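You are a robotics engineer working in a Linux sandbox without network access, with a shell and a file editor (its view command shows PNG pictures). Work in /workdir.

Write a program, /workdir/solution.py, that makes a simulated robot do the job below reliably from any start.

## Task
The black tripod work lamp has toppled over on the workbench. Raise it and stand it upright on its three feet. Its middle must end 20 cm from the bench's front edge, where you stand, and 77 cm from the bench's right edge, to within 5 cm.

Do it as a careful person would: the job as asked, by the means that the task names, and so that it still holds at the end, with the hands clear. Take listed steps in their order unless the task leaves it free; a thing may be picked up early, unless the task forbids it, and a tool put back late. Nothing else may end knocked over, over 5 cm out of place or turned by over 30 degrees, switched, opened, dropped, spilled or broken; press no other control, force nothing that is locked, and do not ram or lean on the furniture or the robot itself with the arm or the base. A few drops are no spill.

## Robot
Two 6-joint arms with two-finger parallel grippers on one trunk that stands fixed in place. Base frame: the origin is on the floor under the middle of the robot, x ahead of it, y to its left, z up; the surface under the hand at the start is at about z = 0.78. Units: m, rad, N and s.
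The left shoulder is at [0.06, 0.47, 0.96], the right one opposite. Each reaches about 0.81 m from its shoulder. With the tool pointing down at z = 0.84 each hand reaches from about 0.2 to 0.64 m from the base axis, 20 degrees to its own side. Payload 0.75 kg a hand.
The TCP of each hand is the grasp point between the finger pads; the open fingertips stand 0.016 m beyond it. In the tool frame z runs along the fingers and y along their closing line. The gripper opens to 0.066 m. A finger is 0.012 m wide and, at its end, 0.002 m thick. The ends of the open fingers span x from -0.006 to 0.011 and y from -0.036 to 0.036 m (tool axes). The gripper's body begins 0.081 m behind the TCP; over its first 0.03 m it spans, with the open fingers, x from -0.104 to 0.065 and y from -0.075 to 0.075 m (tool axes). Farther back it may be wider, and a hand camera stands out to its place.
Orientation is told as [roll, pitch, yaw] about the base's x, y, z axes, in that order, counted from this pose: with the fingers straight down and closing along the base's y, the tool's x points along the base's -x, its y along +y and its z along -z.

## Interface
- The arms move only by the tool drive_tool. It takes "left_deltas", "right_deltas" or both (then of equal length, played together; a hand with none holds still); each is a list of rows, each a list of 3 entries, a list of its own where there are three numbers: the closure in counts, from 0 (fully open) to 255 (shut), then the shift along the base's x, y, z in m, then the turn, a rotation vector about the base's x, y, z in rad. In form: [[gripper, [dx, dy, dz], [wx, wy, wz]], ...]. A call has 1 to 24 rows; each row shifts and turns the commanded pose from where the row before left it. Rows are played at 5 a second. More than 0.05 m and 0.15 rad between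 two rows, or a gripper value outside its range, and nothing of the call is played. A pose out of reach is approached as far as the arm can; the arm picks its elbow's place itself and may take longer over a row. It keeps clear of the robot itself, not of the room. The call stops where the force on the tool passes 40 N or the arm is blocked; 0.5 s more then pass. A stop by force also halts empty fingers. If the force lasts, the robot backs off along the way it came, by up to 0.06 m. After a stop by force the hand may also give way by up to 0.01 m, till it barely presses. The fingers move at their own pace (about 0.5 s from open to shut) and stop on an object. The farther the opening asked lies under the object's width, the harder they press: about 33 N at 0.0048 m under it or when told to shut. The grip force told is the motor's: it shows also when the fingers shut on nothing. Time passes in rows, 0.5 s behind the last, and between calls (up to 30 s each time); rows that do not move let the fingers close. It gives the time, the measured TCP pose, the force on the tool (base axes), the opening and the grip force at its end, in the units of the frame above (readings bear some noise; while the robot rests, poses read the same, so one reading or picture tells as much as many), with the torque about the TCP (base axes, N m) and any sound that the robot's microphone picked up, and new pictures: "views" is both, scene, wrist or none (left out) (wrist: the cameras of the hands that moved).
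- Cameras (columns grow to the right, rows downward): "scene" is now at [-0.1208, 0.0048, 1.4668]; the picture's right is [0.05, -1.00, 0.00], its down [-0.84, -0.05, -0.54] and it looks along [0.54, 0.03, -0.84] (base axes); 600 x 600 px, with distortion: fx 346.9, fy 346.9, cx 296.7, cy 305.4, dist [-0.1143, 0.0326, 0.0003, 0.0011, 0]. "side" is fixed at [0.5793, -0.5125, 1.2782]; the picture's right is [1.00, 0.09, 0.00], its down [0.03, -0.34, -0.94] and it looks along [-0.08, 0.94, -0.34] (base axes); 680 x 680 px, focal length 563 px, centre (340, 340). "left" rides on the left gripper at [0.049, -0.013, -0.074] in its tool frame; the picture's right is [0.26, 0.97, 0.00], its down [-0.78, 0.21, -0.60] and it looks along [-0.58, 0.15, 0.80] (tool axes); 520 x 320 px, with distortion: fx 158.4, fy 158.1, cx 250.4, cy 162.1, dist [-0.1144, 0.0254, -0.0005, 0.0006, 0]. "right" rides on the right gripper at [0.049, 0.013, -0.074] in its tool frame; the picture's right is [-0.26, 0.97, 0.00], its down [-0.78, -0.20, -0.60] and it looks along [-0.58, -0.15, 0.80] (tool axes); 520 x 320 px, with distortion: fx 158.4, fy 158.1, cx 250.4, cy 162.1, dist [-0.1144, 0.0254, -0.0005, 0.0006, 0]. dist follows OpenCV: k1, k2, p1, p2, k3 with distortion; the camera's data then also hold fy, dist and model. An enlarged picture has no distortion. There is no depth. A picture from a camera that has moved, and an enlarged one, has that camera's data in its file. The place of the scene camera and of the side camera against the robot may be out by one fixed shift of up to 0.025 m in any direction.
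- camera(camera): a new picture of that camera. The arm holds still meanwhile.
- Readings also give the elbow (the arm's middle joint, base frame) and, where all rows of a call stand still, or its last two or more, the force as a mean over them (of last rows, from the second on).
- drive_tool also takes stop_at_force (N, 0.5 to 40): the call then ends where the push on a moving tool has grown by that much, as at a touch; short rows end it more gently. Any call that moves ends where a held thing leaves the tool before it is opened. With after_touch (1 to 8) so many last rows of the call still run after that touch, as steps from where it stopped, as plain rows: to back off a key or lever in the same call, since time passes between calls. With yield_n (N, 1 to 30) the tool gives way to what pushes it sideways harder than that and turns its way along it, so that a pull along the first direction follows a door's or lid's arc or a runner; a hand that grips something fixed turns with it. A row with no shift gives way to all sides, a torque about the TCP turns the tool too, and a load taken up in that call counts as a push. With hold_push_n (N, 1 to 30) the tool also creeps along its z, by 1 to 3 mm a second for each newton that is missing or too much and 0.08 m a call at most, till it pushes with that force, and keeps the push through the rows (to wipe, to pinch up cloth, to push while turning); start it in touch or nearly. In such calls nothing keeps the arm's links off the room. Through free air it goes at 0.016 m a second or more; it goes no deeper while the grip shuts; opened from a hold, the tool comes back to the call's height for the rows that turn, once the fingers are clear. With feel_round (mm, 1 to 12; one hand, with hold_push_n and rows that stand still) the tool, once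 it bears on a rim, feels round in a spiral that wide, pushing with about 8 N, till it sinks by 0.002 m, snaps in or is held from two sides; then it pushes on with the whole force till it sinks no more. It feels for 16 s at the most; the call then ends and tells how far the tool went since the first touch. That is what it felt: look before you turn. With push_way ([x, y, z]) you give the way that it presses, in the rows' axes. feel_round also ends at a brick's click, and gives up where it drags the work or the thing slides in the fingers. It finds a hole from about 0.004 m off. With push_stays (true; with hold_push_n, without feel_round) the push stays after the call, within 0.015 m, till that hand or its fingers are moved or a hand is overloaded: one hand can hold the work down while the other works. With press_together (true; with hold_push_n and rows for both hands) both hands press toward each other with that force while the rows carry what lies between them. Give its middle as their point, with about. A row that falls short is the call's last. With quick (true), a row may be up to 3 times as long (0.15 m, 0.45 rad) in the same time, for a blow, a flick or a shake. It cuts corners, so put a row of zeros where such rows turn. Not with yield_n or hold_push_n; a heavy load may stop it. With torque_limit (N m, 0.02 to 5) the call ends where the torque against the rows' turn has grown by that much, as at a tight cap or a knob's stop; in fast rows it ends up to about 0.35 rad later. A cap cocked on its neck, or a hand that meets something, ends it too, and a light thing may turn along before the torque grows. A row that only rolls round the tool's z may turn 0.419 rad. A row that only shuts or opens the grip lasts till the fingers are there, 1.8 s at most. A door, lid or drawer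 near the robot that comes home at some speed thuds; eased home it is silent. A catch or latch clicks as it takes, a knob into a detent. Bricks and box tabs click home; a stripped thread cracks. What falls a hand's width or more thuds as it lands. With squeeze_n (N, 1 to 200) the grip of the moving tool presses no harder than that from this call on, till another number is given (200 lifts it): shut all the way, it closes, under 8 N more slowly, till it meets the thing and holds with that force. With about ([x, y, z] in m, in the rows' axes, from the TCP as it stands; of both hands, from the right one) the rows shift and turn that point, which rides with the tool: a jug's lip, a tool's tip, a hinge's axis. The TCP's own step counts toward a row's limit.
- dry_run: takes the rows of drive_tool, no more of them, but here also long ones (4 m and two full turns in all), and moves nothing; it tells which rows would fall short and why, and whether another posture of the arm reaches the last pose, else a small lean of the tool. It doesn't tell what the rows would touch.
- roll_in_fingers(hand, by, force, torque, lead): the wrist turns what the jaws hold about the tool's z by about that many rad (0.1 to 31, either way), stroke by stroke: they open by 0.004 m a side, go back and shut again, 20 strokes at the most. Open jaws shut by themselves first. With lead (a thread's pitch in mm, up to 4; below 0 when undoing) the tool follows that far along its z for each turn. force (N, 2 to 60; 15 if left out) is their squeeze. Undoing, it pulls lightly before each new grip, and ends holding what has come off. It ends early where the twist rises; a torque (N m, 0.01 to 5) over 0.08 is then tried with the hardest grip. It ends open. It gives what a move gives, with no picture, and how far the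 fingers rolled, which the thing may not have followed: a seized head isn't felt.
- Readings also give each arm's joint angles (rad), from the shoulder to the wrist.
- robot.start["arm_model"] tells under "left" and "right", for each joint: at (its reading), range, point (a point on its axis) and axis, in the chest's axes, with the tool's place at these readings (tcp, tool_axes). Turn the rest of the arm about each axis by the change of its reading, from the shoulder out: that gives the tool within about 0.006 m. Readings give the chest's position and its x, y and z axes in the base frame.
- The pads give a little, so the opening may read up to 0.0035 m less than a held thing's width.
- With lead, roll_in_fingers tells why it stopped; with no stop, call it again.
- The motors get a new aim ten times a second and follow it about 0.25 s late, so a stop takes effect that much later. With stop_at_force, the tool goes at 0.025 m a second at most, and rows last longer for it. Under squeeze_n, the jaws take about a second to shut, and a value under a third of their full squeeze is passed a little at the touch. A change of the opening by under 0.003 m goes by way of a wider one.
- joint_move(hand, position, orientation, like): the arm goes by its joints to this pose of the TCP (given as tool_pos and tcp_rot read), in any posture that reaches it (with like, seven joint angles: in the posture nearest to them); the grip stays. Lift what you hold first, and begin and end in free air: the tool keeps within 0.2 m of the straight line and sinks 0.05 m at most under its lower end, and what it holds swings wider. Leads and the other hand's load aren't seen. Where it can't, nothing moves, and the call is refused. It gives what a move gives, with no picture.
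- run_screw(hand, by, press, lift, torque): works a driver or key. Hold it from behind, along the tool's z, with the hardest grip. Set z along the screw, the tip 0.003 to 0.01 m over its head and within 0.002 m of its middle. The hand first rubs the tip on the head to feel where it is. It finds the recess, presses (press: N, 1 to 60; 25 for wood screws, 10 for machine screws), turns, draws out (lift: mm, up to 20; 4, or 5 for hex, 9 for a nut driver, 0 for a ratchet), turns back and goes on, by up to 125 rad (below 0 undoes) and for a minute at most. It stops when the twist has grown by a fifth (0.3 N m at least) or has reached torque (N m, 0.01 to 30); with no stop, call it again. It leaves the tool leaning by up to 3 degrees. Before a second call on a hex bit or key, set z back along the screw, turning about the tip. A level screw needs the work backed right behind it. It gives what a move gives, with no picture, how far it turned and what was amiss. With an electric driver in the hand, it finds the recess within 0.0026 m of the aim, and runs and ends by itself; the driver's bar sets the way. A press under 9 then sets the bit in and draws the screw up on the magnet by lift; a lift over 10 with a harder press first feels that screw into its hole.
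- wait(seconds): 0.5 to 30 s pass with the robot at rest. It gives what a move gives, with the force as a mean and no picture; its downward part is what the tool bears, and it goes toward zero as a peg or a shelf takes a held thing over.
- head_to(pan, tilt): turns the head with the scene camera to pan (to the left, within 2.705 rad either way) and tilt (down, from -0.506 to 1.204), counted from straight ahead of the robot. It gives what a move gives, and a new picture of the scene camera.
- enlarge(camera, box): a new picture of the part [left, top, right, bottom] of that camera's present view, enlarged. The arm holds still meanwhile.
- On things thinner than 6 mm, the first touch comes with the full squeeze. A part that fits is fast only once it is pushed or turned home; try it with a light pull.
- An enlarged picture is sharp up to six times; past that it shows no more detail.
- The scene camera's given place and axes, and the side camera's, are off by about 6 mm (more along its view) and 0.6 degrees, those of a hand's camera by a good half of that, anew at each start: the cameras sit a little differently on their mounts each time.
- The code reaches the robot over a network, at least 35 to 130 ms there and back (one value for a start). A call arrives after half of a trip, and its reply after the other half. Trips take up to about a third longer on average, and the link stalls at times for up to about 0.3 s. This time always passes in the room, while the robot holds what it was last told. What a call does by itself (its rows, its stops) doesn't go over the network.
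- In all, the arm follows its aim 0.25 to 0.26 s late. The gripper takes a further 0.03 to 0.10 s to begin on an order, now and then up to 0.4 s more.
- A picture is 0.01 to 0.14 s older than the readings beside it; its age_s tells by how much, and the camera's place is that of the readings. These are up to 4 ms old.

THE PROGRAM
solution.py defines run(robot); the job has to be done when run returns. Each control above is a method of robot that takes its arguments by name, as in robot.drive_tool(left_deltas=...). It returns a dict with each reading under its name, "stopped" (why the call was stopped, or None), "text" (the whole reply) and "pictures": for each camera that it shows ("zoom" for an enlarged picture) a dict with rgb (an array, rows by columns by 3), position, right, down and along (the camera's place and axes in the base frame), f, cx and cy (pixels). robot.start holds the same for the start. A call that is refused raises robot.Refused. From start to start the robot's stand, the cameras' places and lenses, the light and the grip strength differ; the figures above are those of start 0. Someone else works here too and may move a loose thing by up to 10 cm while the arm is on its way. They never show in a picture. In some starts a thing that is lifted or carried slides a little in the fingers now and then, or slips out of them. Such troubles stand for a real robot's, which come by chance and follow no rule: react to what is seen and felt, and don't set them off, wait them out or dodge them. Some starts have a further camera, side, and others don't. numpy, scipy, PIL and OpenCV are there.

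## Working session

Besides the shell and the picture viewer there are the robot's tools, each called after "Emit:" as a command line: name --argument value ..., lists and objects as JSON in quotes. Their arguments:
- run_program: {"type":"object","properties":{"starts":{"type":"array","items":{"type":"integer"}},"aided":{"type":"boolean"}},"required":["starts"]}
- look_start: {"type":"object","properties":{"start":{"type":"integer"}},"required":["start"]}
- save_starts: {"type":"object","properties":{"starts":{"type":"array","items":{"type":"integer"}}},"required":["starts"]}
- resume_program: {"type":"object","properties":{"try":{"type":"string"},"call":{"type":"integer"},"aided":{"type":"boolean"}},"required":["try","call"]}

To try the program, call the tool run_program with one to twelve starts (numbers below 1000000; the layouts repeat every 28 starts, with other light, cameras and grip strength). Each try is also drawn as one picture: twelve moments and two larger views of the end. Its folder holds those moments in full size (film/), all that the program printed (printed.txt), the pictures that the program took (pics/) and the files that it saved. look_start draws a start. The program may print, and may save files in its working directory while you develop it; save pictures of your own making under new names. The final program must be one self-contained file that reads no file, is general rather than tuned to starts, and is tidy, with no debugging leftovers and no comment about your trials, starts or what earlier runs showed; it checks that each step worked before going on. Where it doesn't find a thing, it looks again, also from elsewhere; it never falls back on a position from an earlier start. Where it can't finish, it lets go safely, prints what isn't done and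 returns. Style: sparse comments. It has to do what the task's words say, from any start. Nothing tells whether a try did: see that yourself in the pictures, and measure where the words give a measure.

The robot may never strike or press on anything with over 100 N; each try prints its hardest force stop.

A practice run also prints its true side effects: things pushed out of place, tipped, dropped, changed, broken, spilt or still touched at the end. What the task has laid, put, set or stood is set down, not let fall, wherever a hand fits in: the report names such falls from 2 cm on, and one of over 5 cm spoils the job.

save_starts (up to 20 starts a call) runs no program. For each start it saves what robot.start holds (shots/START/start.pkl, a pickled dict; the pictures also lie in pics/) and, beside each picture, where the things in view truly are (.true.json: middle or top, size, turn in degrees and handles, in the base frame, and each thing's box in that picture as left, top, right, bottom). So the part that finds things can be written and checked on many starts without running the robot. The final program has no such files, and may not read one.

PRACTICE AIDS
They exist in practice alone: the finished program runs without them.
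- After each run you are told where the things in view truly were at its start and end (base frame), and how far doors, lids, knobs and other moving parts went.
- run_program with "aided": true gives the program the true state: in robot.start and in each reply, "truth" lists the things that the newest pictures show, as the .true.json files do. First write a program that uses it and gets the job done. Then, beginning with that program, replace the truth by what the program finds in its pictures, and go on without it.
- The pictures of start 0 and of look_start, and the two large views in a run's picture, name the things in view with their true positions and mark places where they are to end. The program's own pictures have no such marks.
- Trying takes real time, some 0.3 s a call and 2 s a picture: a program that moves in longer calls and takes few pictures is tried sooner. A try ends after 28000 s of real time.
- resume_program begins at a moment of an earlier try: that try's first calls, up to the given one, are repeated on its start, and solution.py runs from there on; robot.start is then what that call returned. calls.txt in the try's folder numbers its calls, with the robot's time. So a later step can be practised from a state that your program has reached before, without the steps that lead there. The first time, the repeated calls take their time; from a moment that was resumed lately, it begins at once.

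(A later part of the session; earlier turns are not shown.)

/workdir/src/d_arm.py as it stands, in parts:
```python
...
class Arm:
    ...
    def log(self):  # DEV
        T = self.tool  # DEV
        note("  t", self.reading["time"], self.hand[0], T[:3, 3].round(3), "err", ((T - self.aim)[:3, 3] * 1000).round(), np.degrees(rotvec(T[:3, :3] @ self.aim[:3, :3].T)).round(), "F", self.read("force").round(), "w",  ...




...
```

```bash
cd /workdir && cat runs/010_start1/log.txt | cut -c1-190 | sed 's/   truth {.centre.: /   T /; s/, .foot_top_z.*//'
```

```text
  t 1.8 l [0.328 0.5   1.161] err [-3.  0.  1.] [-0.  0. -0.] F [ -9.   0. -11.] w 0.0658 q [-0.1 -0.2  1.5  0.   1.9 -0.1] 
  t 5.0 r [ 0.329 -0.5    1.167] err [-1.  0.  7.] [1. 0. 0.] F [-11.   1. -12.] w 0.0664 q [-0.1 -0.2  1.5  0.   1.9 -0.1] 
   T [0.525, 0.194, 0.856], 'yaw': 1.0, 'tilt': 98
look [1.  0.8 0.8 0.7 0.9 1.  1.  0.8 0.6] 7.7 hub [0.509 0.229 0.855] lean 98.1 yaw 73.0 nod 0.0 low 0.7835
bench 0.783540489549049 (array([ 0.99999221, -0.00394643]), np.float64(0.1896366313624232)) (array([7.55058679e-04, 9.99999715e-01]), np.float64(-0.6639780690230849)) [0.39005691 0.10572745]
miss inf
plan left [ 0.44 -0.27 -0.86] -1.0 [0.84 0.54 0.  ] [[0.3, -0.04], [0.55, 0.12], [0.28, 0.26]]
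  t 15.1 l [0.447 0.272 0.983] err [2. 3. 2.] [ 1. -0.  0.] F [2. 0. 6.] w 0.0658 q [ 0.5 -0.   2.   0.1  0.7  1.7] 
 wrist [0.  0.  0.  0.  0.  1.  1.  0.7 1. ] 3.7 off [-12.  16. 152.] [-1. -0. -2.]
  t 17.1 l [0.464 0.269 0.922] err [-2. -2. -0.] [-0. -0. -0.] F [ 2. -2.  5.] w 0.0658 q [0.4 0.1 2.  0.1 0.5 1.7] 
 wrist [0.  0.  0.  0.  0.  0.9 1.  0.4 0.9] 3.1 off [-2. -5. 90.] [ 0. -0. -0.]
  t 18.7 l [0.484 0.261 0.88 ] err [-4.  2. -4.] [0. 1. 0.] F [-11.   5.   3.] w 0.0658 q [0.4 0.3 1.9 0.1 0.4 1.7] 
 wrist [0.  0.  0.  0.  0.  0.2 1.  0.  0.8] 2.0 off [ 2. -8. 44.] [1. 0. 0.]
  t 20.7 l [0.502 0.252 0.858] err [ 0.  2. -1.] [ 0. -0.  0.] F [-11.   6.   2.] w 0.0658 q [0.4 0.4 1.9 0.1 0.4 1.7] 
 wrist [0.  0.  0.  0.  0.  0.  0.9 0.1 0.7] 1.7 off [ 3. -2. 14.] [0. 0. 0.]
  t 22.4 l [0.509 0.246 0.847] err [ 0.  0. -1.] [0. 0. 0.] F [-11.   6.   4.] w 0.0658 q [0.4 0.4 1.9 0.1 0.4 1.7] 
 wrist [0.  0.  0.  0.  0.  0.  0.7 0.1 0.8] 1.7 off [-0. -1. -0.] [0. 0. 0.]
  t 24.8 l [0.51  0.245 0.846] err [ 1. -1. -1.] [-0.  0.  0.] F [-4.  2.  5.] w 0.0397 q [0.4 0.4 1.9 0.1 0.4 1.7] 
 held [0.  0.  0.  0.  0.  0.  0.4 0.2 0.8] 1.5 hub [ 1. -1. -4.] turn [0.  0.1 0.1]
   T [0.526, 0.194, 0.856], 'yaw': 1.0, 'tilt': 98
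look [1.  0.8 1.  0.7 0.8 1.  0.4 0.2 0.4] 6.3 hub [0.51  0.229 0.855] lean 98.1 yaw 73.0 nod 0.0 low 0.7833
 shift [ 0.0014 -0.0161  0.0082]
  t 28.1 l [0.504 0.232 0.86 ] err [ -7.   3. -31.] [ 1.  3. -0.] F [  1.   0. -18.] w 0.0396 q [0.4 0.4 1.8 0.1 0.5 1.7] 
 held [0.  0.  0.  0.  0.  0.  0.4 0.4 0.8] 1.6 hub [ 1. -1. -5.] turn [ 1.4  0.3 -0.1]
   T [0.52, 0.196, 0.865], 'yaw': 0.0, 'tilt': 98
 scene [1.  0.9 1.  0.6 0.9 1.  0.4 0.4 0.6] 6.6 diff [0. 0. 0.] [-0.2 -1.  -1.9] lean 98.0 low 0.005 mid [ 70. -70.]
  t 29.9 l [0.507 0.23  0.895] err [ 3. -2. -0.] [-0. -0. -0.] F [  1.  -0. -18.] w 0.0396 q [0.4 0.3 1.8 0.1 0.6 1.7] 
 held [0.  0.  0.  0.  0.  0.  0.4 0.5 0.9] 1.8 hub [ 2. -1. -5.] turn [0.2 0.1 0. ]
   T [0.522, 0.195, 0.9], 'yaw': 0.0, 'tilt': 98
 scene [1.  1.  1.  0.1 0.6 1.  0.3 0.3 0.5] 5.8 diff [1. 1. 0.] [-0.1 -0.8 -2. ] lean 98.0 low 0.04 mid [ 73. -72.]
  t 32.8 l [0.503 0.24  0.97 ] err [ 5. -1.  1.] [-0.  1. -1.] F [  2.   0. -17.] w 0.0396 q [ 0.6  0.2  1.7 -0.5  0.9  2. ] 
 held [0.  0.  0.  0.  0.  0.  0.4 0.5 0.5] 1.4 hub [-4.  0. -1.] turn [-1.3  0.4  0.1]
   T [0.512, 0.199, 0.958], 'yaw': -55.0, 'tilt': 74
 scene [ 1.   0.9  1.   0.4  0.9  1.   0.  -0.3 -0.4] 4.4 diff [-4. -9.  2.] [-0.7 -1.1 -2.5] lean 74.5 low 0.038 mid [ 53. -58.]
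  t 36.9 l [0.476 0.221 1.037] err [ 2. -3. 11.] [-1. -0. -2.] F [ -5.   6. -13.] w 0.0396 q [ 0.8  0.2  1.6 -0.9  1.2  2.1] 
 held [0.  0.  0.  0.  0.  0.  0.2 0.5 0.5] 1.2 hub [-14.  -3.   1.] turn [-0.3  0.4 -3.2]
   T [0.485, 0.185, 1.008], 'yaw': -83.0, 'tilt': 49
 scene [-0.8  0.9 -0.7 -0.2  0.  -0.7  0.   0.3  0.3] -1.0 diff [-4. -4. -5.] [-1.2  3.5 -7.5] lean 53.7 low 0.055 mid [ 29. -32.]
  t 41.6 l [0.423 0.169 1.041] err [-0.  2. 10.] [-1. -0. -1.] F [-6. 15. -8.] w 0.0396 q [ 1.1  0.4  1.6 -1.2  1.5  2.2] 
 held [ 0.   0.   0.   0.   0.  -0.1  0.   0.2  0.8] 0.9 hub [-26.  -2.  -2.] turn [-0.7  1.   0.3]
   T [0.431, 0.146, 0.994], 'yaw': -95.0, 'tilt': 24
 scene [-1.   0.1  0.6 -1.   0.   0.   0.   0.   0.1] -1.1 diff [-4. -2. -2.] [0.6 7.6 3.3] lean 29.1 low 0.037 mid [-10. -17.]
  t 46.4 l [0.377 0.118 1.   ] err [2. 1. 5.] [-1. -1. -1.] F [-4. 15. -0.] w 0.0396 q [ 1.3  0.6  1.6 -1.5  1.8  2.2] 
 held [0.  0.  0.  0.  0.  0.  0.1 0.5 0.5] 1.1 hub [-8. -5. -3.] turn [ 0.7  0.2 -0.6]
   T [0.394, 0.11, 0.946], 'yaw': -99.0, 'tilt': 3
 scene [-0.6  0.   1.   0.   0.  -0.1 -0.4  0.   0.3] 0.2 diff [-3.  1. -2.] [3.2 4.5 0. ] lean 4.1 low 0.009 mid [-14.   5.]
  t 49.5 l [0.375 0.118 1.002] err [ 1. -1. -1.] [ 0. -0. -1.] F [-3. 14. -2.] w 0.0396 q [ 1.3  0.6  1.6 -1.5  1.8  2.2] 
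 held [0.  0.  0.  0.  0.  0.  0.1 0.4 0.6] 1.1 hub [-4. -6. -5.] turn [ 0.2  0.8 -0.1]
   T [0.391, 0.113, 0.948], 'yaw': -98.0, 'tilt': 5
 scene [-0.1  0.   0.   0.   0.  -0.3 -0.5  0.   0.7] -0.2 diff [-0.  3. -0.] [ 3.9  1.1 -2.2] lean 3.7 low 0.012 mid [-6. 11.]
  t 53.0 l [0.375 0.119 1.003] err [-1.  0.  9.] [ 0. -0.  1.] F [-0.  9.  5.] w 0.0396 q [ 1.3  0.6  1.6 -1.5  1.8  2.2] 
  t 54.2 l [0.374 0.12  1.002] err [-0.  1.  8.] [ 0. -1.  0.] F [-5. 12. 12.] w 0.0396 q [ 1.3  0.6  1.6 -1.5  1.8  2.2] 
  t 54.9 l [0.374 0.119 1.002] err [-0. -0. -8.] [ 0. -0. -0.] F [-5. 11.  4.] w 0.0396 q [ 1.3  0.6  1.6 -1.5  1.8  2.2] 
 held [0.  0.  0.  0.  0.  0.  0.1 0.4 0.6] 1.1 hub [-3. -7. -6.] turn [ 0.5  1.  -0.4]
   T [0.391, 0.114, 0.947], 'yaw': -98.0, 'tilt': 4
 scene [-0.1  0.   0.   0.   0.  -0.3 -0.4  0.   0.7] -0.2 diff [0. 4. 1.] [ 4.2  1.3 -2.4] lean 3.4 low 0.013 mid [-7. 11.]
  t 57.4 l [0.374 0.119 1.002] err [-2. -3. -6.] [-1.  0. -1.] F [-2.  5. -1.] w 0.0396 q [ 1.3  0.6  1.6 -1.5  1.8  2.2] 
 held [0.  0.  0.  0.  0.  0.  0.  0.3 0.8] 1.1 hub [ -4.  -9. -10.] turn [-0.1  0.9 -0.5]
   T [0.391, 0.113, 0.947], 'yaw': -98.0, 'tilt': 4
 scene [-0.7  0.  -0.5  0.1  0.   0.  -0.4  0.2  0.5] -0.8 diff [ 2. -1.  0.] [ 2.7  0.3 -3.4] lean 1.1 low 0.017 mid [-6. -7.]
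  t 60.4 l [0.374 0.119 1.002] err [ 0. -0.  8.] [ 0. -0. -0.] F [-5. 10.  7.] w 0.0396 q [ 1.3  0.6  1.6 -1.5  1.8  2.2] 
  t 61.6 l [0.374 0.12  1.002] err [-0.  1.  8.] [ 0. -0.  0.] F [-6.  8. 13.] w 0.0396 q [ 1.3  0.7  1.6 -1.5  1.8  2.2] 
  t 62.4 l [0.374 0.12  1.002] err [-0.  0. -8.] [0. 0. 0.] F [-3.  0.  7.] w 0.0396 q [ 1.3  0.7  1.6 -1.5  1.8  2.2] 
 held [0.  0.  0.  0.  0.  0.  0.  0.1 0.9] 1.0 hub [ -5. -11. -12.] turn [ 0.1  1.3 -0.7]
   T [0.39, 0.114, 0.947], 'yaw': -98.0, 'tilt': 4
 scene [-0.8  0.  -0.6  0.   0.  -0.  -0.3  0.3  0.4] -1.0 diff [ 1.  1. -1.] [ 2.8  2.3 -3.5] lean 3.2 low 0.009 mid [-16. -10.]
  t 64.8 l [0.375 0.121 1.002] err [-4. -8. -6.] [-1. -0. -1.] F [ -2. -13.  -1.] w 0.0397 q [ 1.2  0.7  1.6 -1.5  1.8  2.2] 
 held [0.  0.  0.  0.  0.  0.  0.  0.4 0.8] 1.2 hub [ -8.  -9. -19.] turn [ 0.4  4.9 -0. ]
   T [0.391, 0.116, 0.947], 'yaw': -99.0, 'tilt': 4
 scene [-0.7  0.1 -0.4  0.   0.  -0.2 -0.3  0.1  0.5] -0.9 diff [0. 3. 2.] [ 4.5 -2.3 -2.7] lean 1.7 low 0.019 mid [-16.  -6.]
  t 68.0 l [0.39  0.138 1.007] err [ 4.  5. -1.] [1. 1. 1.] F [-1. -3. -0.] w 0.0399 q [ 1.2  0.7  1.6 -1.6  1.9  2.2] 
 held [0.  0.  0.  0.  0.  0.  0.  0.3 0.9] 1.2 hub [ -7.  -8. -14.] turn [-0.   1.8  0.6]
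   T [0.406, 0.135, 0.95], 'yaw': -96.0, 'tilt': 7
 scene [-0.7  0.  -0.5  0.   0.  -0.1 -0.2  0.   0.3] -1.1 diff [ 1.  0. -1.] [ 2.2  1.8 -4.1] lean 5.6 low 0.008 mid [-9. 17.]
  t 70.5 l [0.388 0.138 1.007] err [ 5.  9. -0.] [2. 1. 2.] F [-1. 13.  3.] w 0.0398 q [ 1.2  0.7  1.6 -1.6  1.9  2.2] 
 held [ 0.   0.   0.   0.   0.   0.  -0.   0.3  1. ] 1.2 hub [ -4. -10. -20.] turn [-0.5  5.  -0.6]
   T [0.403, 0.136, 0.95], 'yaw': -95.0, 'tilt': 7
 scene [-1.   0.2 -1.   0.4  0.  -0.  -0.2  0.3  0.1] -1.2 diff [ 1. -2. -0.] [ 1.4  2.7 -3.8] lean 7.3 low -0.002 mid [-22.   3.]
  t 73.6 l [0.387 0.138 1.007] err [-1.  0.  8.] [ 0. -1.  0.] F [-2. 15. 11.] w 0.0398 q [ 1.2  0.7  1.6 -1.6  1.9  2.2] 
  t 74.8 l [0.387 0.138 1.007] err [-0.  0.  8.] [-0. -1.  0.] F [-5. 20. 18.] w 0.0395 q [ 1.2  0.7  1.6 -1.6  1.9  2.2] 
  t 75.6 l [0.387 0.138 1.007] err [ 0. -0. -8.] [0. 0. 0.] F [-3. 11.  9.] w 0.0395 q [ 1.2  0.7  1.6 -1.6  1.9  2.2] 
 held [0.  0.  0.  0.  0.  0.  0.1 0.4 0.9] 1.3 hub [  2. -10. -19.] turn [0.4 0.2 0.9]
   T [0.403, 0.136, 0.95], 'yaw': -95.0, 'tilt': 7
 scene [-0.5  0.  -0.6  0.   0.   0.   0.1  0.1  0.3] -0.6 diff [-2.  2.  3.] [ 4.3 -0.9 -3.1] lean 4.5 low 0.008 mid [-9. 21.]
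  t 78.7 l [0.384 0.134 1.004] err [-3. -4. -3.] [-0.  0. -1.] F [-3.  6.  6.] w 0.0659 q [ 1.2  0.7  1.6 -1.6  1.9  2.2] 
  t 81.3 l [0.298 0.074 0.976] err [ 2. -1. -1.] [ 0. -0. -1.] F [-2. 15.  5.] w 0.0657 q [ 1.4  0.9  1.4 -1.5  2.1  2.1] 
  t 87.2 l [0.343 0.199 1.192] err [  12. -285.   24.] [  0.  -8. -15.] F [-2. -0. 10.] w 0.0659 q [ 0.8  0.1  1.  -0.1  1.9  0.5] 
  t 89.9 l [0.348 0.423 1.195] err [ 17. -60.  27.] [-1. -5. -4.] F [-10.  -1.  -8.] w 0.0661 q [ 0.1 -0.2  1.4  0.   1.9  0. ] stopped in row 11 (left hand): the force on the tool passed it
```

View /workdir/runs/010_start1/film.png

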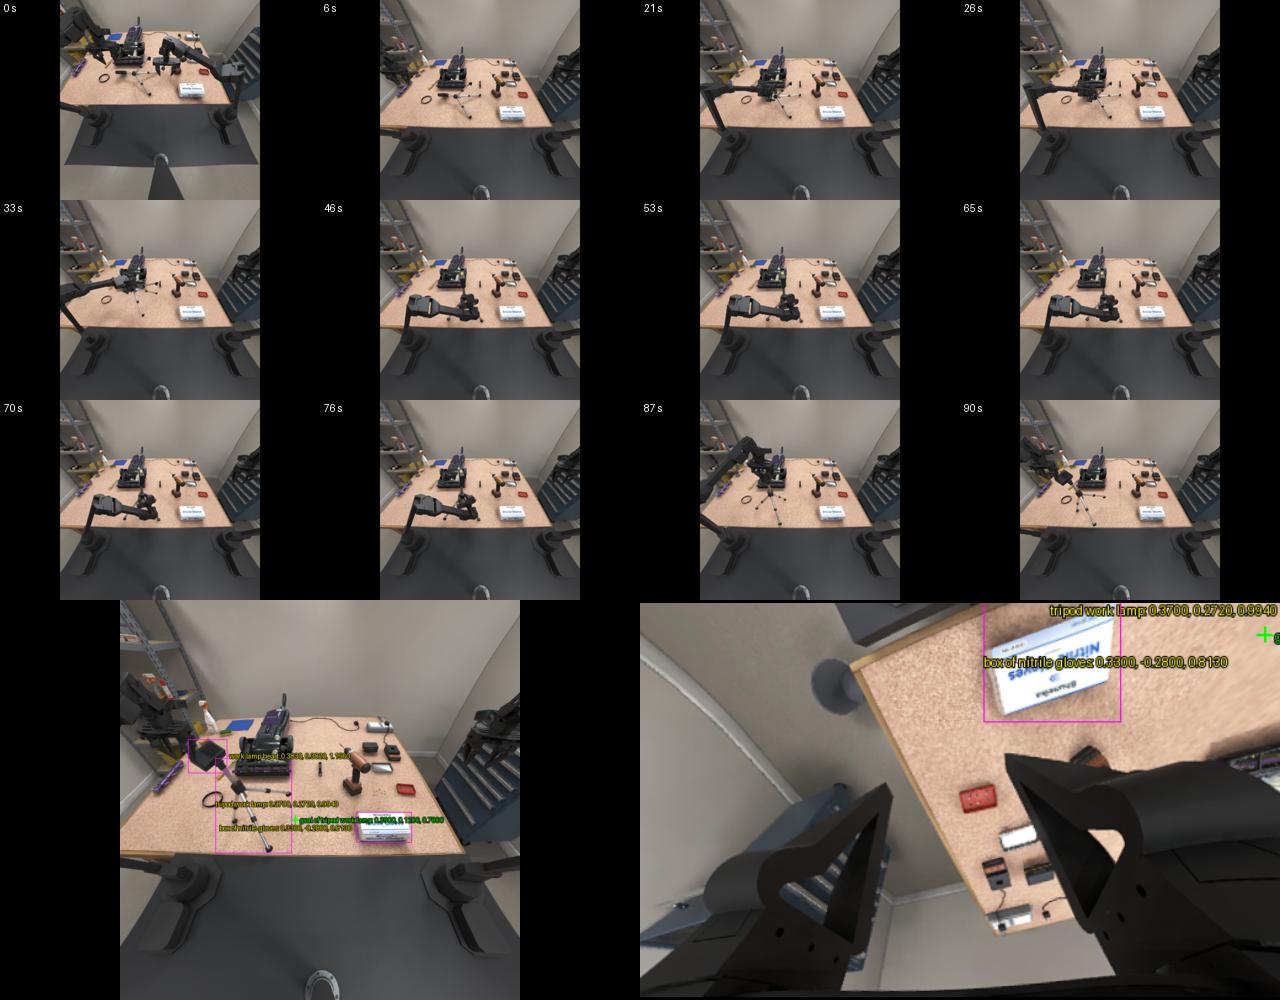

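```bash
cd /workdir && cat > lg.sh <<'E'
#!/bin/bash
cat runs/$1/log.txt | cut -c1-175 | sed 's/   truth {.centre.: /   T /; s/, .foot_top_z.*//; s/np.float64//g; s/array//g'
E
chmod +x lg.sh; ./lg.sh 010_start5 | head -16; echo; ./lg.sh 010_start2 | grep -E "wrist|TROUBLE|^look|plan|bench" | head -30; echo;  ./lg.sh 010_start3 | grep -E "TROUBLE|^look|plan|bench|miss|scene|T " | head -90
```

```text
  t 1.8 l [0.33  0.498 1.159] err [ 0. -2. -1.] [-0.  0.  0.] F [ -8.  -1. -12.] w 0.0658 q [-0.1 -0.2  1.5  0.   1.9 -0.1] 
  t 5.0 r [ 0.328 -0.499  1.167] err [-2.  1.  7.] [ 1. -0.  0.] F [-10.   3. -12.] w 0.0661 q [-0.1 -0.2  1.5  0.   1.9 -0.1] 
   T [0.575, 0.194, 0.856], 'yaw': 1.0, 'tilt': 98
look [1.  0.8 0.8 0.5 0.9 1.  1.  0.8 0.6] 7.4 hub [0.545 0.252 0.854] lean 98.0 yaw 73.0 nod 0.0 low 0.7807
bench 0.7807422400465669 (([0.99999622, 0.00274949]), (0.23684358734692545)) (([-0.00734436,  0.99997303]), (-0.6424654010739386)) [0.43648576 0.
miss inf
plan left [ 0.43 -0.26 -0.86] -1.0 [0.83 0.55 0.  ] [[0.35, -0.02], [0.59, 0.15], [0.33, 0.28]]
  t 14.5 l [0.481 0.296 0.986] err [-1.  4.  6.] [ 1. -0.  0.] F [ 4. -1.  7.] w 0.0658 q [0.4 0.  1.9 0.1 0.7 1.6] 
 wrist [ 0.   0.   0.   0.   0.  -0.2 -0.1  0.1  0.9] 0.7 off [ 20.  -2. 161.] [-2.  0.  8.]
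TROUBLE the lamp is no longer where it was
  t 18.8 l [0.433 0.319 1.064] err [ -0.  -4. -17.] [ 0.  2. -0.] F [-1. -0. -9.] w 0.0658 q [ 0.3 -0.2  1.8  0.1  1.   1.6] 
  t 23.7 l [0.334 0.5   1.168] err [4. 0. 7.] [-3.  2.  0.] F [ -3.  -1. -10.] w 0.0658 q [-0.1 -0.2  1.4  0.   2.  -0.1] 
   T [0.575, 0.194, 0.856], 'yaw': 1.0, 'tilt': 98
look [1.  0.8 0.8 0.5 0.9 1.  1.  0.8 0.6] 7.4 hub [0.545 0.252 0.854] lean 98.0 yaw 73.0 nod 0.0 low 0.7807
miss inf
plan left [ 0.43 -0.26 -0.86] -1.0 [ 0.83  0.55 -0.  ] [[0.35, -0.02], [0.59, 0.15], [0.33, 0.28]]

look [1.  0.8 0.8 0.5 0.9 1.  1.  0.9 0.6] 7.4 hub [0.535 0.242 0.869] lean 97.4 yaw 73.0 nod 0.0 low 0.795
bench 0.7950224100291203 (([0.99999946, 0.00104401]), (0.22558962872219515)) (([-9.86609809e-04,  9.99999513e-01]), (-0.6443675578936734)) [0.425
plan left [ 0.44 -0.25 -0.86] -1.0 [ 0.84  0.55 -0.  ] [[0.33, -0.02], [0.58, 0.14], [0.32, 0.28]]
 wrist [0.  0.  0.  0.  0.  1.  1.  0.8 0.9] 3.7 off [  3. -19. 165.] [2. 1. 1.]
 wrist [0.  0.  0.  0.  0.  0.9 1.  0.5 0.9] 3.3 off [ 1. -9. 86.] [2. 0. 1.]
 wrist [0.  0.  0.  0.  0.  0.2 1.  0.1 0.8] 2.1 off [ 2.  2. 45.] [-0. -0.  0.]
 wrist [0.  0.  0.  0.  0.  0.  0.9 0.  0.8] 1.7 off [ 2.  0. 14.] [-0. -0. -0.]
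 wrist [0.  0.  0.  0.  0.  0.  0.7 0.1 0.8] 1.6 off [-0.  0.  1.] [ 0. -0.  0.]
look [1.  0.8 0.8 0.5 0.9 1.  0.4 0.3 0.5] 6.2 hub [0.536 0.241 0.869] lean 97.5 yaw 73.0 nod 0.0 low 0.7948
look [1.  0.  1.  1.  0.  1.  0.8 0.4 0.2] 5.3 hub [0.409 0.156 0.999] lean 0.5 yaw -71.0 nod 0.0 low 0.7953
plan left [-0.09 -1.   -0.01] 1.0 [-0.26 -0.97 -0.  ] [[0.32, -0.01], [0.58, 0.13], [0.32, 0.28]]
 wrist [1.  0.  1.  0.  0.5 1.  1.  0.6 0. ] 5.1 off [ -9.   2. 150.] [-1.  1. -2.]
 wrist [1.  0.  1.  0.  0.  1.  0.9 0.  0. ] 3.9 off [ 0. -2. 90.] [-0. -1.  1.]
 wrist [0.7 0.  0.  0.  0.  1.  0.8 0.  0. ] 2.5 off [ 4. -3. 45.] [ 0. -0.  1.]
 wrist [0.  0.  0.  0.  0.  0.7 0.7 0.  0. ] 1.4 off [ 2. -1. 14.] [0. 0. 0.]
 wrist [0.  0.  0.  0.  0.4 0.  0.8 0.  0. ] 1.2 off [ 2.  0. -0.] [ 3. -2. -2.]
TROUBLE the lamp is no longer where it was
look [1.  0.1 1.  1.  0.  1.  0.8 0.4 0.2] 5.4 hub [0.41  0.156 0.998] lean 0.5 yaw -51.0 nod 0.0 low 0.7952
plan left [-0.09 -1.   -0.01] 1.0 [-0.26 -0.97 -0.  ] [[0.32, -0.01], [0.58, 0.13], [0.32, 0.28]]
 wrist [1.  0.  1.  0.1 0.4 1.  1.  0.6 0. ] 5.1 off [-10.  -2. 148.] [ 0.  1. -2.]
 wrist [1.  0.  0.9 0.  0.  1.  0.8 0.  0. ] 3.7 off [ 1.  1. 91.] [-0. -0.  1.]
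 wrist [0.8 0.  0.  0.  0.  0.9 0.8 0.  0. ] 2.5 off [ 4. -2. 45.] [-0.  0.  1.]
 wrist [0.  0.  0.  0.  0.  0.6 0.8 0.  0. ] 1.4 off [ 3. -3. 14.] [-0.  0.  1.]
 wrist [0.  0.  0.  0.  0.4 0.  0.8 0.  0. ] 1.2 off [ 0. -0. -1.] [ 3. -2. -1.]
TROUBLE the lamp is no longer where it was
look [1.  0.  1.  1.  0.  1.  0.8 0.4 0.2] 5.3 hub [0.409 0.156 0.999] lean 0.5 yaw -71.0 nod 0.0 low 0.7953
plan left [-0.09 -1.   -0.01] 1.0 [-0.26 -0.97  0.  ] [[0.32, -0.01], [0.58, 0.13], [0.32, 0.28]]
 wrist [1.  0.  1.  0.  0.4 1.  1.  0.6 0. ] 5.0 off [-12.  -2. 147.] [-0.  1. -2.]
 wrist [1.  0.  0.9 0.  0.  0.9 0.9 0.  0. ] 3.8 off [ 0.  1. 90.] [-0.  0.  0.]
 wrist [0.8 0.  0.  0.  0.  0.9 0.8 0.  0. ] 2.5 off [ 2. -1. 45.] [-0. -0.  1.]

   T [0.575, 0.244, 0.856], 'yaw': 1.0, 'tilt': 98
look [1.  0.8 0.9 0.7 1.  1.  1.  0.6 0.7] 7.6 hub [0.535 0.297 0.851] lean 98.0 yaw 73.0 nod 0.0 low 0.7787
bench 0.7786878350210467 (([0.99994448, 0.01053695]), (0.22707101552533845)) (([-0.0136985 ,  0.99990617]), (-0.6024969966680195)) [0.4252681 0.1
miss inf
plan left [ 0.44 -0.26 -0.86] -1.0 [ 0.83  0.55 -0.  ] [[0.33, 0.03], [0.58, 0.19], [0.32, 0.32]]
   T [0.575, 0.244, 0.856], 'yaw': 1.0, 'tilt': 98
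look [1.  0.8 1.  0.7 1.  1.  0.4 0.1 0.5] 6.4 hub [0.535 0.297 0.85 ] lean 98.1 yaw 73.0 nod 0.0 low 0.7786
   T [0.567, 0.244, 0.863], 'yaw': -1.0, 'tilt': 97
 scene [1.  0.8 1.  0.6 0.9 1.  0.4 0.1 0.5] 6.4 diff [-1. -2.  1.] [-5.5  4.7  6.5] lean 97.7 low 0.003 mid [ 59. -73.]
   T [0.568, 0.241, 0.899], 'yaw': -2.0, 'tilt': 98
 scene [1.  1.  1.  0.  0.9 1.  0.3 0.1 0.5] 5.8 diff [-1. -3.  1.] [-5.7  5.1  6. ] lean 97.8 low 0.039 mid [ 58. -74.]
   T [0.56, 0.254, 0.949], 'yaw': -53.0, 'tilt': 74
 scene [-1.   0.7  0.2  0.2  0.7  0.5  0.   0.  -0.4] 0.9 diff [-10.  -8.  -5.] [-2.3 -0.1  4.5] lean 68.9 low 0.018 mid [ 40. -54.]
   T [0.535, 0.238, 0.99], 'yaw': -70.0, 'tilt': 55
 scene [-0.4  0.7 -1.   0.4  0.  -1.   0.   0.  -0.1] -1.6 diff [5. 0. 2.] [-1.4  5.  -1.8] lean 51.5 low 0.036 mid [ 23. -37.]
   T [0.499, 0.213, 1.01], 'yaw': -83.0, 'tilt': 31
 scene [ 0.9  0.9 -1.  -0.5  0.  -0.8  0.   0.1 -0.4] -0.8 diff [-4. -4. -3.] [1.1 8.3 3.8] lean 30.1 low 0.049 mid [  2. -30.]
   T [0.453, 0.18, 0.952], 'yaw': -88.0, 'tilt': 4
 scene [ 1.   0.  -0.7  0.   0.   0.   0.   0.   0.1] 0.3 diff [-1. -6. -3.] [-1.2  4.3  1.5] lean 2.9 low 0.015 mid [0. 6.]
   T [0.451, 0.178, 0.945], 'yaw': -89.0, 'tilt': 2
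 scene [ 1.   0.  -0.7  0.   0.   0.  -0.2  0.3  0.3] 0.8 diff [-4.  4. -2.] [-4.9  4.5  2.3] lean 1.3 low 0.019 mid [-8.  9.]
   T [0.45, 0.174, 0.944], 'yaw': -87.0, 'tilt': 1
 scene [ 1.   0.  -0.7  0.   0.   0.   0.1  0.1  0.3] 0.7 diff [-2.  2. -2.] [-4.3  2.5  0.5] lean 1.4 low 0.015 mid [-2.  2.]
   T [0.456, 0.179, 0.951], 'yaw': -84.0, 'tilt': 4
 scene [ 0.9  0.  -0.8  0.1  0.  -0.8 -0.   0.4  0.4] 0.2 diff [-1.  3.  2.] [-4.4  4.  -0.1] lean 4.9 low 0.021 mid [-4. -7.]
   T [0.456, 0.174, 0.948], 'yaw': -83.0, 'tilt': 4
 scene [ 1.   0.  -0.8  0.   0.  -0.6  0.   0.3  0.3] 0.2 diff [-2.  2. -1.] [-3.4  2.9  0.2] lean 4.2 low 0.015 mid [  2. -11.]
   T [0.457, 0.176, 0.95], 'yaw': -82.0, 'tilt': 5
 scene [ 0.9  0.  -0.9  0.1  0.  -0.5  0.   0.5  0.4] 0.5 diff [-0.  4.  2.] [-4.1  3.7  2.2] lean 5.9 low 0.017 mid [  2. -14.]
   T [0.458, 0.176, 0.951], 'yaw': -82.0, 'tilt': 5
 scene [ 1.   0.  -1.   0.   0.  -0.2  0.   0.6  0.4] 0.7 diff [0. 3. 1.] [-4.1  3.5  2.4] lean 6.1 low 0.016 mid [  4. -16.]
   T [0.459, 0.176, 0.951], 'yaw': -81.0, 'tilt': 5
 scene [ 1.   0.  -0.6  0.   0.   0.1  0.1  0.   0.4] 1.0 diff [-2.  3. -6.] [-3.  -0.   2.2] lean 5.6 low 0.004 mid [ 11. -13.]
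   T [0.458, 0.174, 0.95], 'yaw': -81.0, 'tilt': 5
 scene [ 1.   0.  -0.5  0.   0.   0.2  0.1  0.   0.4] 1.1 diff [-3.  3. -6.] [-3. -0.  2.] lean 5.2 low 0.004 mid [ 11. -13.]
   T [0.373, 0.109, 0.943], 'yaw': -105.0, 'tilt': 0
look [0.4 1.  1.  1.  0.6 1.  0.9 0.7 0.5] 7.1 hub [0.327 0.131 0.982] lean 0.2 yaw 39.0 nod 0.0 low 0.7794
miss 0.09945840426252393
plan left [ 1.    0.01 -0.  ] -1.0 [ 1.    0.01 -0.  ] [[0.31, 0.05], [0.58, 0.16], [0.34, 0.34]]
   T [0.373, 0.107, 0.943], 'yaw': -106.0, 'tilt': 0
look [0.4 1.  0.  1.  0.3 0.8 0.1 0.7 0.5] 4.8 hub [0.329 0.13  0.982] lean 0.3 yaw -26.0 nod 0.0 low 0.779
   T [0.373, 0.106, 0.958], 'yaw': -106.0, 'tilt': 2
 scene [ 0.1 -0.8  0.   0.4  0.1 -0.2  0.1  0.6  0.7] 0.8 diff [1. 1. 6.] [-1.6  6.   7.2] lean 3.8 low 0.013 mid [-74. -44.]
   T [0.372, 0.101, 1.002], 'yaw': -107.0, 'tilt': 3
 scene [-0.4 -1.   0.   0.6  0.  -0.2  0.   0.4  0.3] -0.3 diff [-1. -3.  1.] [-2.6  3.4  3.9] lean 4.6 low 0.053 mid [-68. -56.]
   T [0.381, 0.119, 0.987], 'yaw': -97.0, 'tilt': 10
 scene [-0.6  0.1  0.1  0.3  0.1 -0.1  0.   0.2  0.1] 0.2 diff [-2. -4. -0.] [-4.   1.   1.6] lean 6.1 low 0.036 mid [-70. -60.]
   T [0.404, 0.13, 0.974], 'yaw': -98.0, 'tilt': 9
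 scene [-0.6  0.1  0.2  0.2  0.  -0.1  0.   0.3  0.1] 0.2 diff [-2. -1. -1.] [-4.   0.5  3.1] lean 4.8 low 0.025 mid [-44. -44.]
   T [0.425, 0.145, 0.971], 'yaw': -97.0, 'tilt': 9
 scene [-0.5  0.1  0.2  0.3  0.1  0.   0.   0.4  0. ] 0.5 diff [-1. -1. -1.] [-2.4 -2.4  2.3] lean 3.2 low 0.025 mid [-13. -22.]
   T [0.445, 0.158, 0.965], 'yaw': -98.0, 'tilt': 9
 scene [-0.9  0.3  0.3 -0.2  0.1 -0.1  0.   0.   0.2] -0.4 diff [ 0. -0.  3.] [-1.1 -1.3  2.2] lean 0.8 low 0.031 mid [ 5. -2.]
   T [0.445, 0.158, 0.964], 'yaw': -99.0, 'tilt': 9
 scene [-1.   0.2  0.4 -0.5  0.1 -0.   0.   0.2 -0. ] -0.8 diff [-1.  0. -5.] [1.4 0.  1.6] lean 1.3 low 0.021 mid [-2.  4.]
   T [0.445, 0.155, 0.951], 'yaw': -99.0, 'tilt': 5
 scene [ 0.   0.2  0.   0.5  0.1 -0.1  0.   0.   0.2] 0.9 diff [-0.  2.  2.] [-2.2  1.   6.8] lean 3.0 low 0.001 mid [ -6. -13.]
   T [0.418, 0.155, 0.943], 'yaw': -99.0, 'tilt': 0
look [1.  1.  1.  1.  0.4 1.  1.  0.2 0.4] 7.0 hub [0.371 0.174 0.981] lean 0.3 yaw 19.0 nod 0.0 low 0.7786
miss 0.040991927885823856
plan left [ 0.99  0.12 -0.  ] -1.0 [0.99 0.12 0.  ] [[0.32, 0.03], [0.58, 0.18], [0.33, 0.33]]
   T [0.417, 0.157, 0.943], 'yaw': -99.0, 'tilt': 0
look [1.  0.7 0.  1.  0.  1.  0.2 0.2 0.4] 4.5 hub [0.37  0.177 0.982] lean 0.3 yaw 29.0 nod 0.0 low 0.7788
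   T [0.416, 0.16, 0.959], 'yaw': -99.0, 'tilt': 2
 scene [1.  0.3 0.2 1.  0.  0.8 0.1 0.1 0.4] 3.9 diff [-0.  0. -1.] [-3.   3.3  8. ] lean 2.3 low 0.014 mid [-46.   3.]
   T [0.417, 0.157, 0.983], 'yaw': -100.0, 'tilt': 3
 scene [1.  0.1 0.3 1.  0.1 0.7 0.1 0.1 0.4] 3.8 diff [ 1. -0. -2.] [-3.3  3.9  7.7] lean 2.6 low 0.036 mid [-46.   0.]
   T [0.427, 0.161, 0.994], 'yaw': -99.0, 'tilt': 2
 scene [ 1.  -0.5  0.   0.1 -0.8  0.3  0.   0.4  0.2] 0.7 diff [-1. -4. -2.] [-4.2  0.8  3.7] lean 4.6 low 0.041 mid [-18. -13.]
   T [0.433, 0.156, 0.971], 'yaw': -91.0, 'tilt': 5
 scene [ 1.   0.1 -0.1  0.1  0.2  0.   0.   0.2  0.1] 1.6 diff [-6. -8. -2.] [-4.7 -0.6  0.8] lean 4.8 low 0.022 mid [-19. -28.]
   T [0.446, 0.167, 0.959], 'yaw': -93.0, 'tilt': 6
 scene [-0.3  0.2 -0.3  0.6  0.   0.   0.   0.3  0.2] 0.8 diff [-1. -4. -1.] [-2.9 -1.6  0.7] lean 2.4 low 0.018 mid [-4.  7.]
   T [0.451, 0.162, 0.969], 'yaw': -92.0, 'tilt': 5
 scene [ 1.   0.1 -0.5  0.   0.1  0.   0.   0.2  0.1] 1.1 diff [ 1. -5. -3.] [-5.6  0.1 -0.1] lean 5.4 low 0.017 mid [ -2. -23.]
   T [0.453, 0.167, 0.971], 'yaw': -92.0, 'tilt': 4
 scene [ 1.   0.2 -0.4  0.4  0.   0.   0.1  0.3  0.2] 1.8 diff [-8. -7. -4.] [-3.7 -2.3  1.8] lean 2.8 low 0.026 mid [ 2. -3.]
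   T [0.458, 0.17, 0.957], 'yaw': -94.0, 'tilt': 6
 scene [ 1.   0.  -0.6  0.1  0.1  0.   0.   0.3  0.2] 1.2 diff [-4. -4. -2.] [-4.2  1.6  3.9] lean 3.9 low 0.009 mid [-9.  7.]
   T [0.459, 0.168, 0.964], 'yaw': -96.0, 'tilt': 3
 scene [ 1.   0.1  0.   0.   0.4 -0.1  0.   0.5  0.1] 2.1 diff [-0. -4. -4.] [-5.6  0.8  1.1] lean 2.1 low 0.019 mid [ 8. -6.]
   T [0.459, 0.167, 0.943], 'yaw': -96.0, 'tilt': 0
 scene [ 1.  -0.4  0.   0.8  0.   0.4  0.2  0.   0.2] 2.2 diff [-6. -2.  0.] [-3.4  0.4  5.8] lean 3.0 low -0.002 mid [7. 2.]
   T [0.459, 0.167, 0.943], 'yaw': -96.0, 'tilt': 0
look [1.  1.  1.  1.  0.4 1.  1.  0.  0.4] 6.7 hub [0.411 0.186 0.981] lean 0.3 yaw 26.0 nod 0.0 low 0.7784
miss 0.0048667425178620174
```

```bash
cd /workdir && ./lg.sh 010_start3 | grep -n -B12 -A8 "w 0.06[0-9]* q \[ 1\.[0-9]  0\.[0-9]  1\.[0-9] -" | grep -v "^.*held" | sed -n 1,24p; grep -c . runs/010_start3/calls.txt; ls runs/010_start3/film; ls runs/010_start3/pics | grep png | tr '\n' ' '
```

```text
73-   T [0.458, 0.176, 0.951], 'yaw': -82.0, 'tilt': 5
74- scene [ 1.   0.  -1.   0.   0.  -0.2  0.   0.6  0.4] 0.7 diff [0. 3. 1.] [-4.1  3.5  2.4] lean 6.1 low 0.016 mid [  4. -16.]
75-  t 65.6 l [0.416 0.181 1.008] err [5. 0. 4.] [-2. -2.  1.] F [ 14. -12.   5.] w 0.0402 q [ 1.1  0.5  1.6 -1.3  1.5  2.1] 
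77-   T [0.459, 0.176, 0.951], 'yaw': -81.0, 'tilt': 5
78- scene [ 1.   0.  -0.6  0.   0.   0.1  0.1  0.   0.4] 1.0 diff [-2.  3. -6.] [-3.  -0.   2.2] lean 5.6 low 0.004 mid [ 11. -13.]
79-  t 67.7 l [0.415 0.181 1.007] err [-1. -1.  8.] [ 0.  0. -0.] F [ 14. -14.  11.] w 0.0406 q [ 1.1  0.5  1.6 -1.3  1.5  2.1] 
80-  t 68.9 l [0.414 0.179 1.007] err [-1. -2.  7.] [ 0.  0. -1.] F [ 10. -13.  19.] w 0.0407 q [ 1.1  0.5  1.6 -1.3  1.5  2.1] 
81-  t 69.7 l [0.414 0.179 1.007] err [-0. -0. -8.] [ 0.  0. -0.] F [10. -8. 12.] w 0.0407 q [ 1.1  0.5  1.6 -1.3  1.5  2.1] 
83-   T [0.458, 0.174, 0.95], 'yaw': -81.0, 'tilt': 5
84- scene [ 1.   0.  -0.5  0.   0.   0.2  0.1  0.   0.4] 1.1 diff [-3.  3. -6.] [-3. -0.  2.] lean 5.2 low 0.004 mid [ 11. -13.]
85:  t 72.0 l [0.403 0.178 0.987] err [-12.  -1. -19.] [ 2.  6. -1.] F [ 2. -6.  5.] w 0.0661 q [ 1.1  0.5  1.6 -1.2  1.5  2. ] 
86:  t 74.6 l [0.316 0.127 1.021] err [ 2.  2. -6.] [ 1.  1. -0.] F [-3. 15. -3.] w 0.0662 q [ 1.3  0.5  1.5 -1.1  1.7  1.9] 
87-  t 80.4 l [0.345 0.278 1.214] err [  30. -239.   51.] [ -8. -13. -16.] F [13. -9. 12.] w 0.0656 q [ 0.6 -0.   1.1  0.   1.8  0.3] 
88-  t 82.8 l [0.32  0.515 1.163] err [ 6. -2.  1.] [-0.  1.  1.] F [13.  1.  9.] w 0.0656 q [-0.1 -0.2  1.5 -0.   1.9 -0.1] 
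89-   T [0.373, 0.109, 0.943], 'yaw': -105.0, 'tilt': 0
90-look [0.4 1.  1.  1.  0.6 1.  0.9 0.7 0.5] 7.1 hub [0.327 0.131 0.982] lean 0.2 yaw 39.0 nod 0.0 low 0.7794
91-miss 0.09945840426252393
92-plan left [ 1.    0.01 -0.  ] -1.0 [ 1.    0.01 -0.  ] [[0.31, 0.05], [0.58, 0.16], [0.34, 0.34]]
93-  t 92.5 l [0.213 0.361 1.081] err [ 32. 230.  97.] [ 7. 44. 49.] F [ 0. -1.  5.] w 0.0656 q [ 1.3 -0.2  2.  -0.7  2.   1.8] 
94-  t 95.1 l [0.175 0.134 0.991] err [-5.  4.  6.] [-0. -1.  1.] F [-1. -3.  4.] w 0.0656 q [ 1.8  0.4  2.  -1.4  1.7  2.4] 
181
00_0s.png
01_18s.png
02_36s.png
03_50s.png
04_68s.png
05_84s.png
06_104s.png
07_125s.png
08_142s.png
09_159s.png
10_187s.png
11_209s.png
000_left.png 000_right.png 000_scene.png 000_side.png 003_scene.png 004_zoom.png 007_left.png 009_left.png 011_left.png 014_left.png 016_left.png 018_left.png 019_zoom.png 022_left.png 023_zoom.png 025_left.png 026_zoom.png 029_left.png 030_zoom.png 032_left.png 033_zoom.png 036_left.png 037_zoom.png 040_left.png 041_zoom.png 043_left.png 044_zoom.png 047_left.png 048_zoom.png 050_left.png 051_zoom.png 058_left.png 059_zoom.png 062_left.png 063_zoom.png 065_left.png 066_zoom.png 068_left.png 069_zoom.png 074_left.png 075_zoom.png 082_scene.png 083_zoom.png 087_left.png 089_left.png 092_left.png 094_left.png 096_left.png 099_left.png 100_zoom.png 102_left.png 103_zoom.png 105_left.png 106_zoom.png 109_left.png 110_zoom.png 112_left.png 113_zoom.png 115_left.png 116_zoom.png 119_left.png 120_zoom.png 122_left.png 123_zoom.png 131_left.png 132_zoom.png 139_scene.png 140_zoom.png 144_left.png 146_left.png 148_left.png 150_left.png 153_left.png 155_left.png 157_left.png 159_left.png 160_zoom.png 162_left.png 163_zoom.png 166_left.png 167_zoom.png 169_left.png 170_zoom.png 172_left.png 173_zoom.png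 175_left.png 176_zoom.png 179_left.png 180_zoom.png 182_left.png 183_zoom.png 185_left.png 186_zoom.png 188_left.png 189_zoom.png 199_left.png 200_zoom.png 206_scene.png 207_zoom.png 
```

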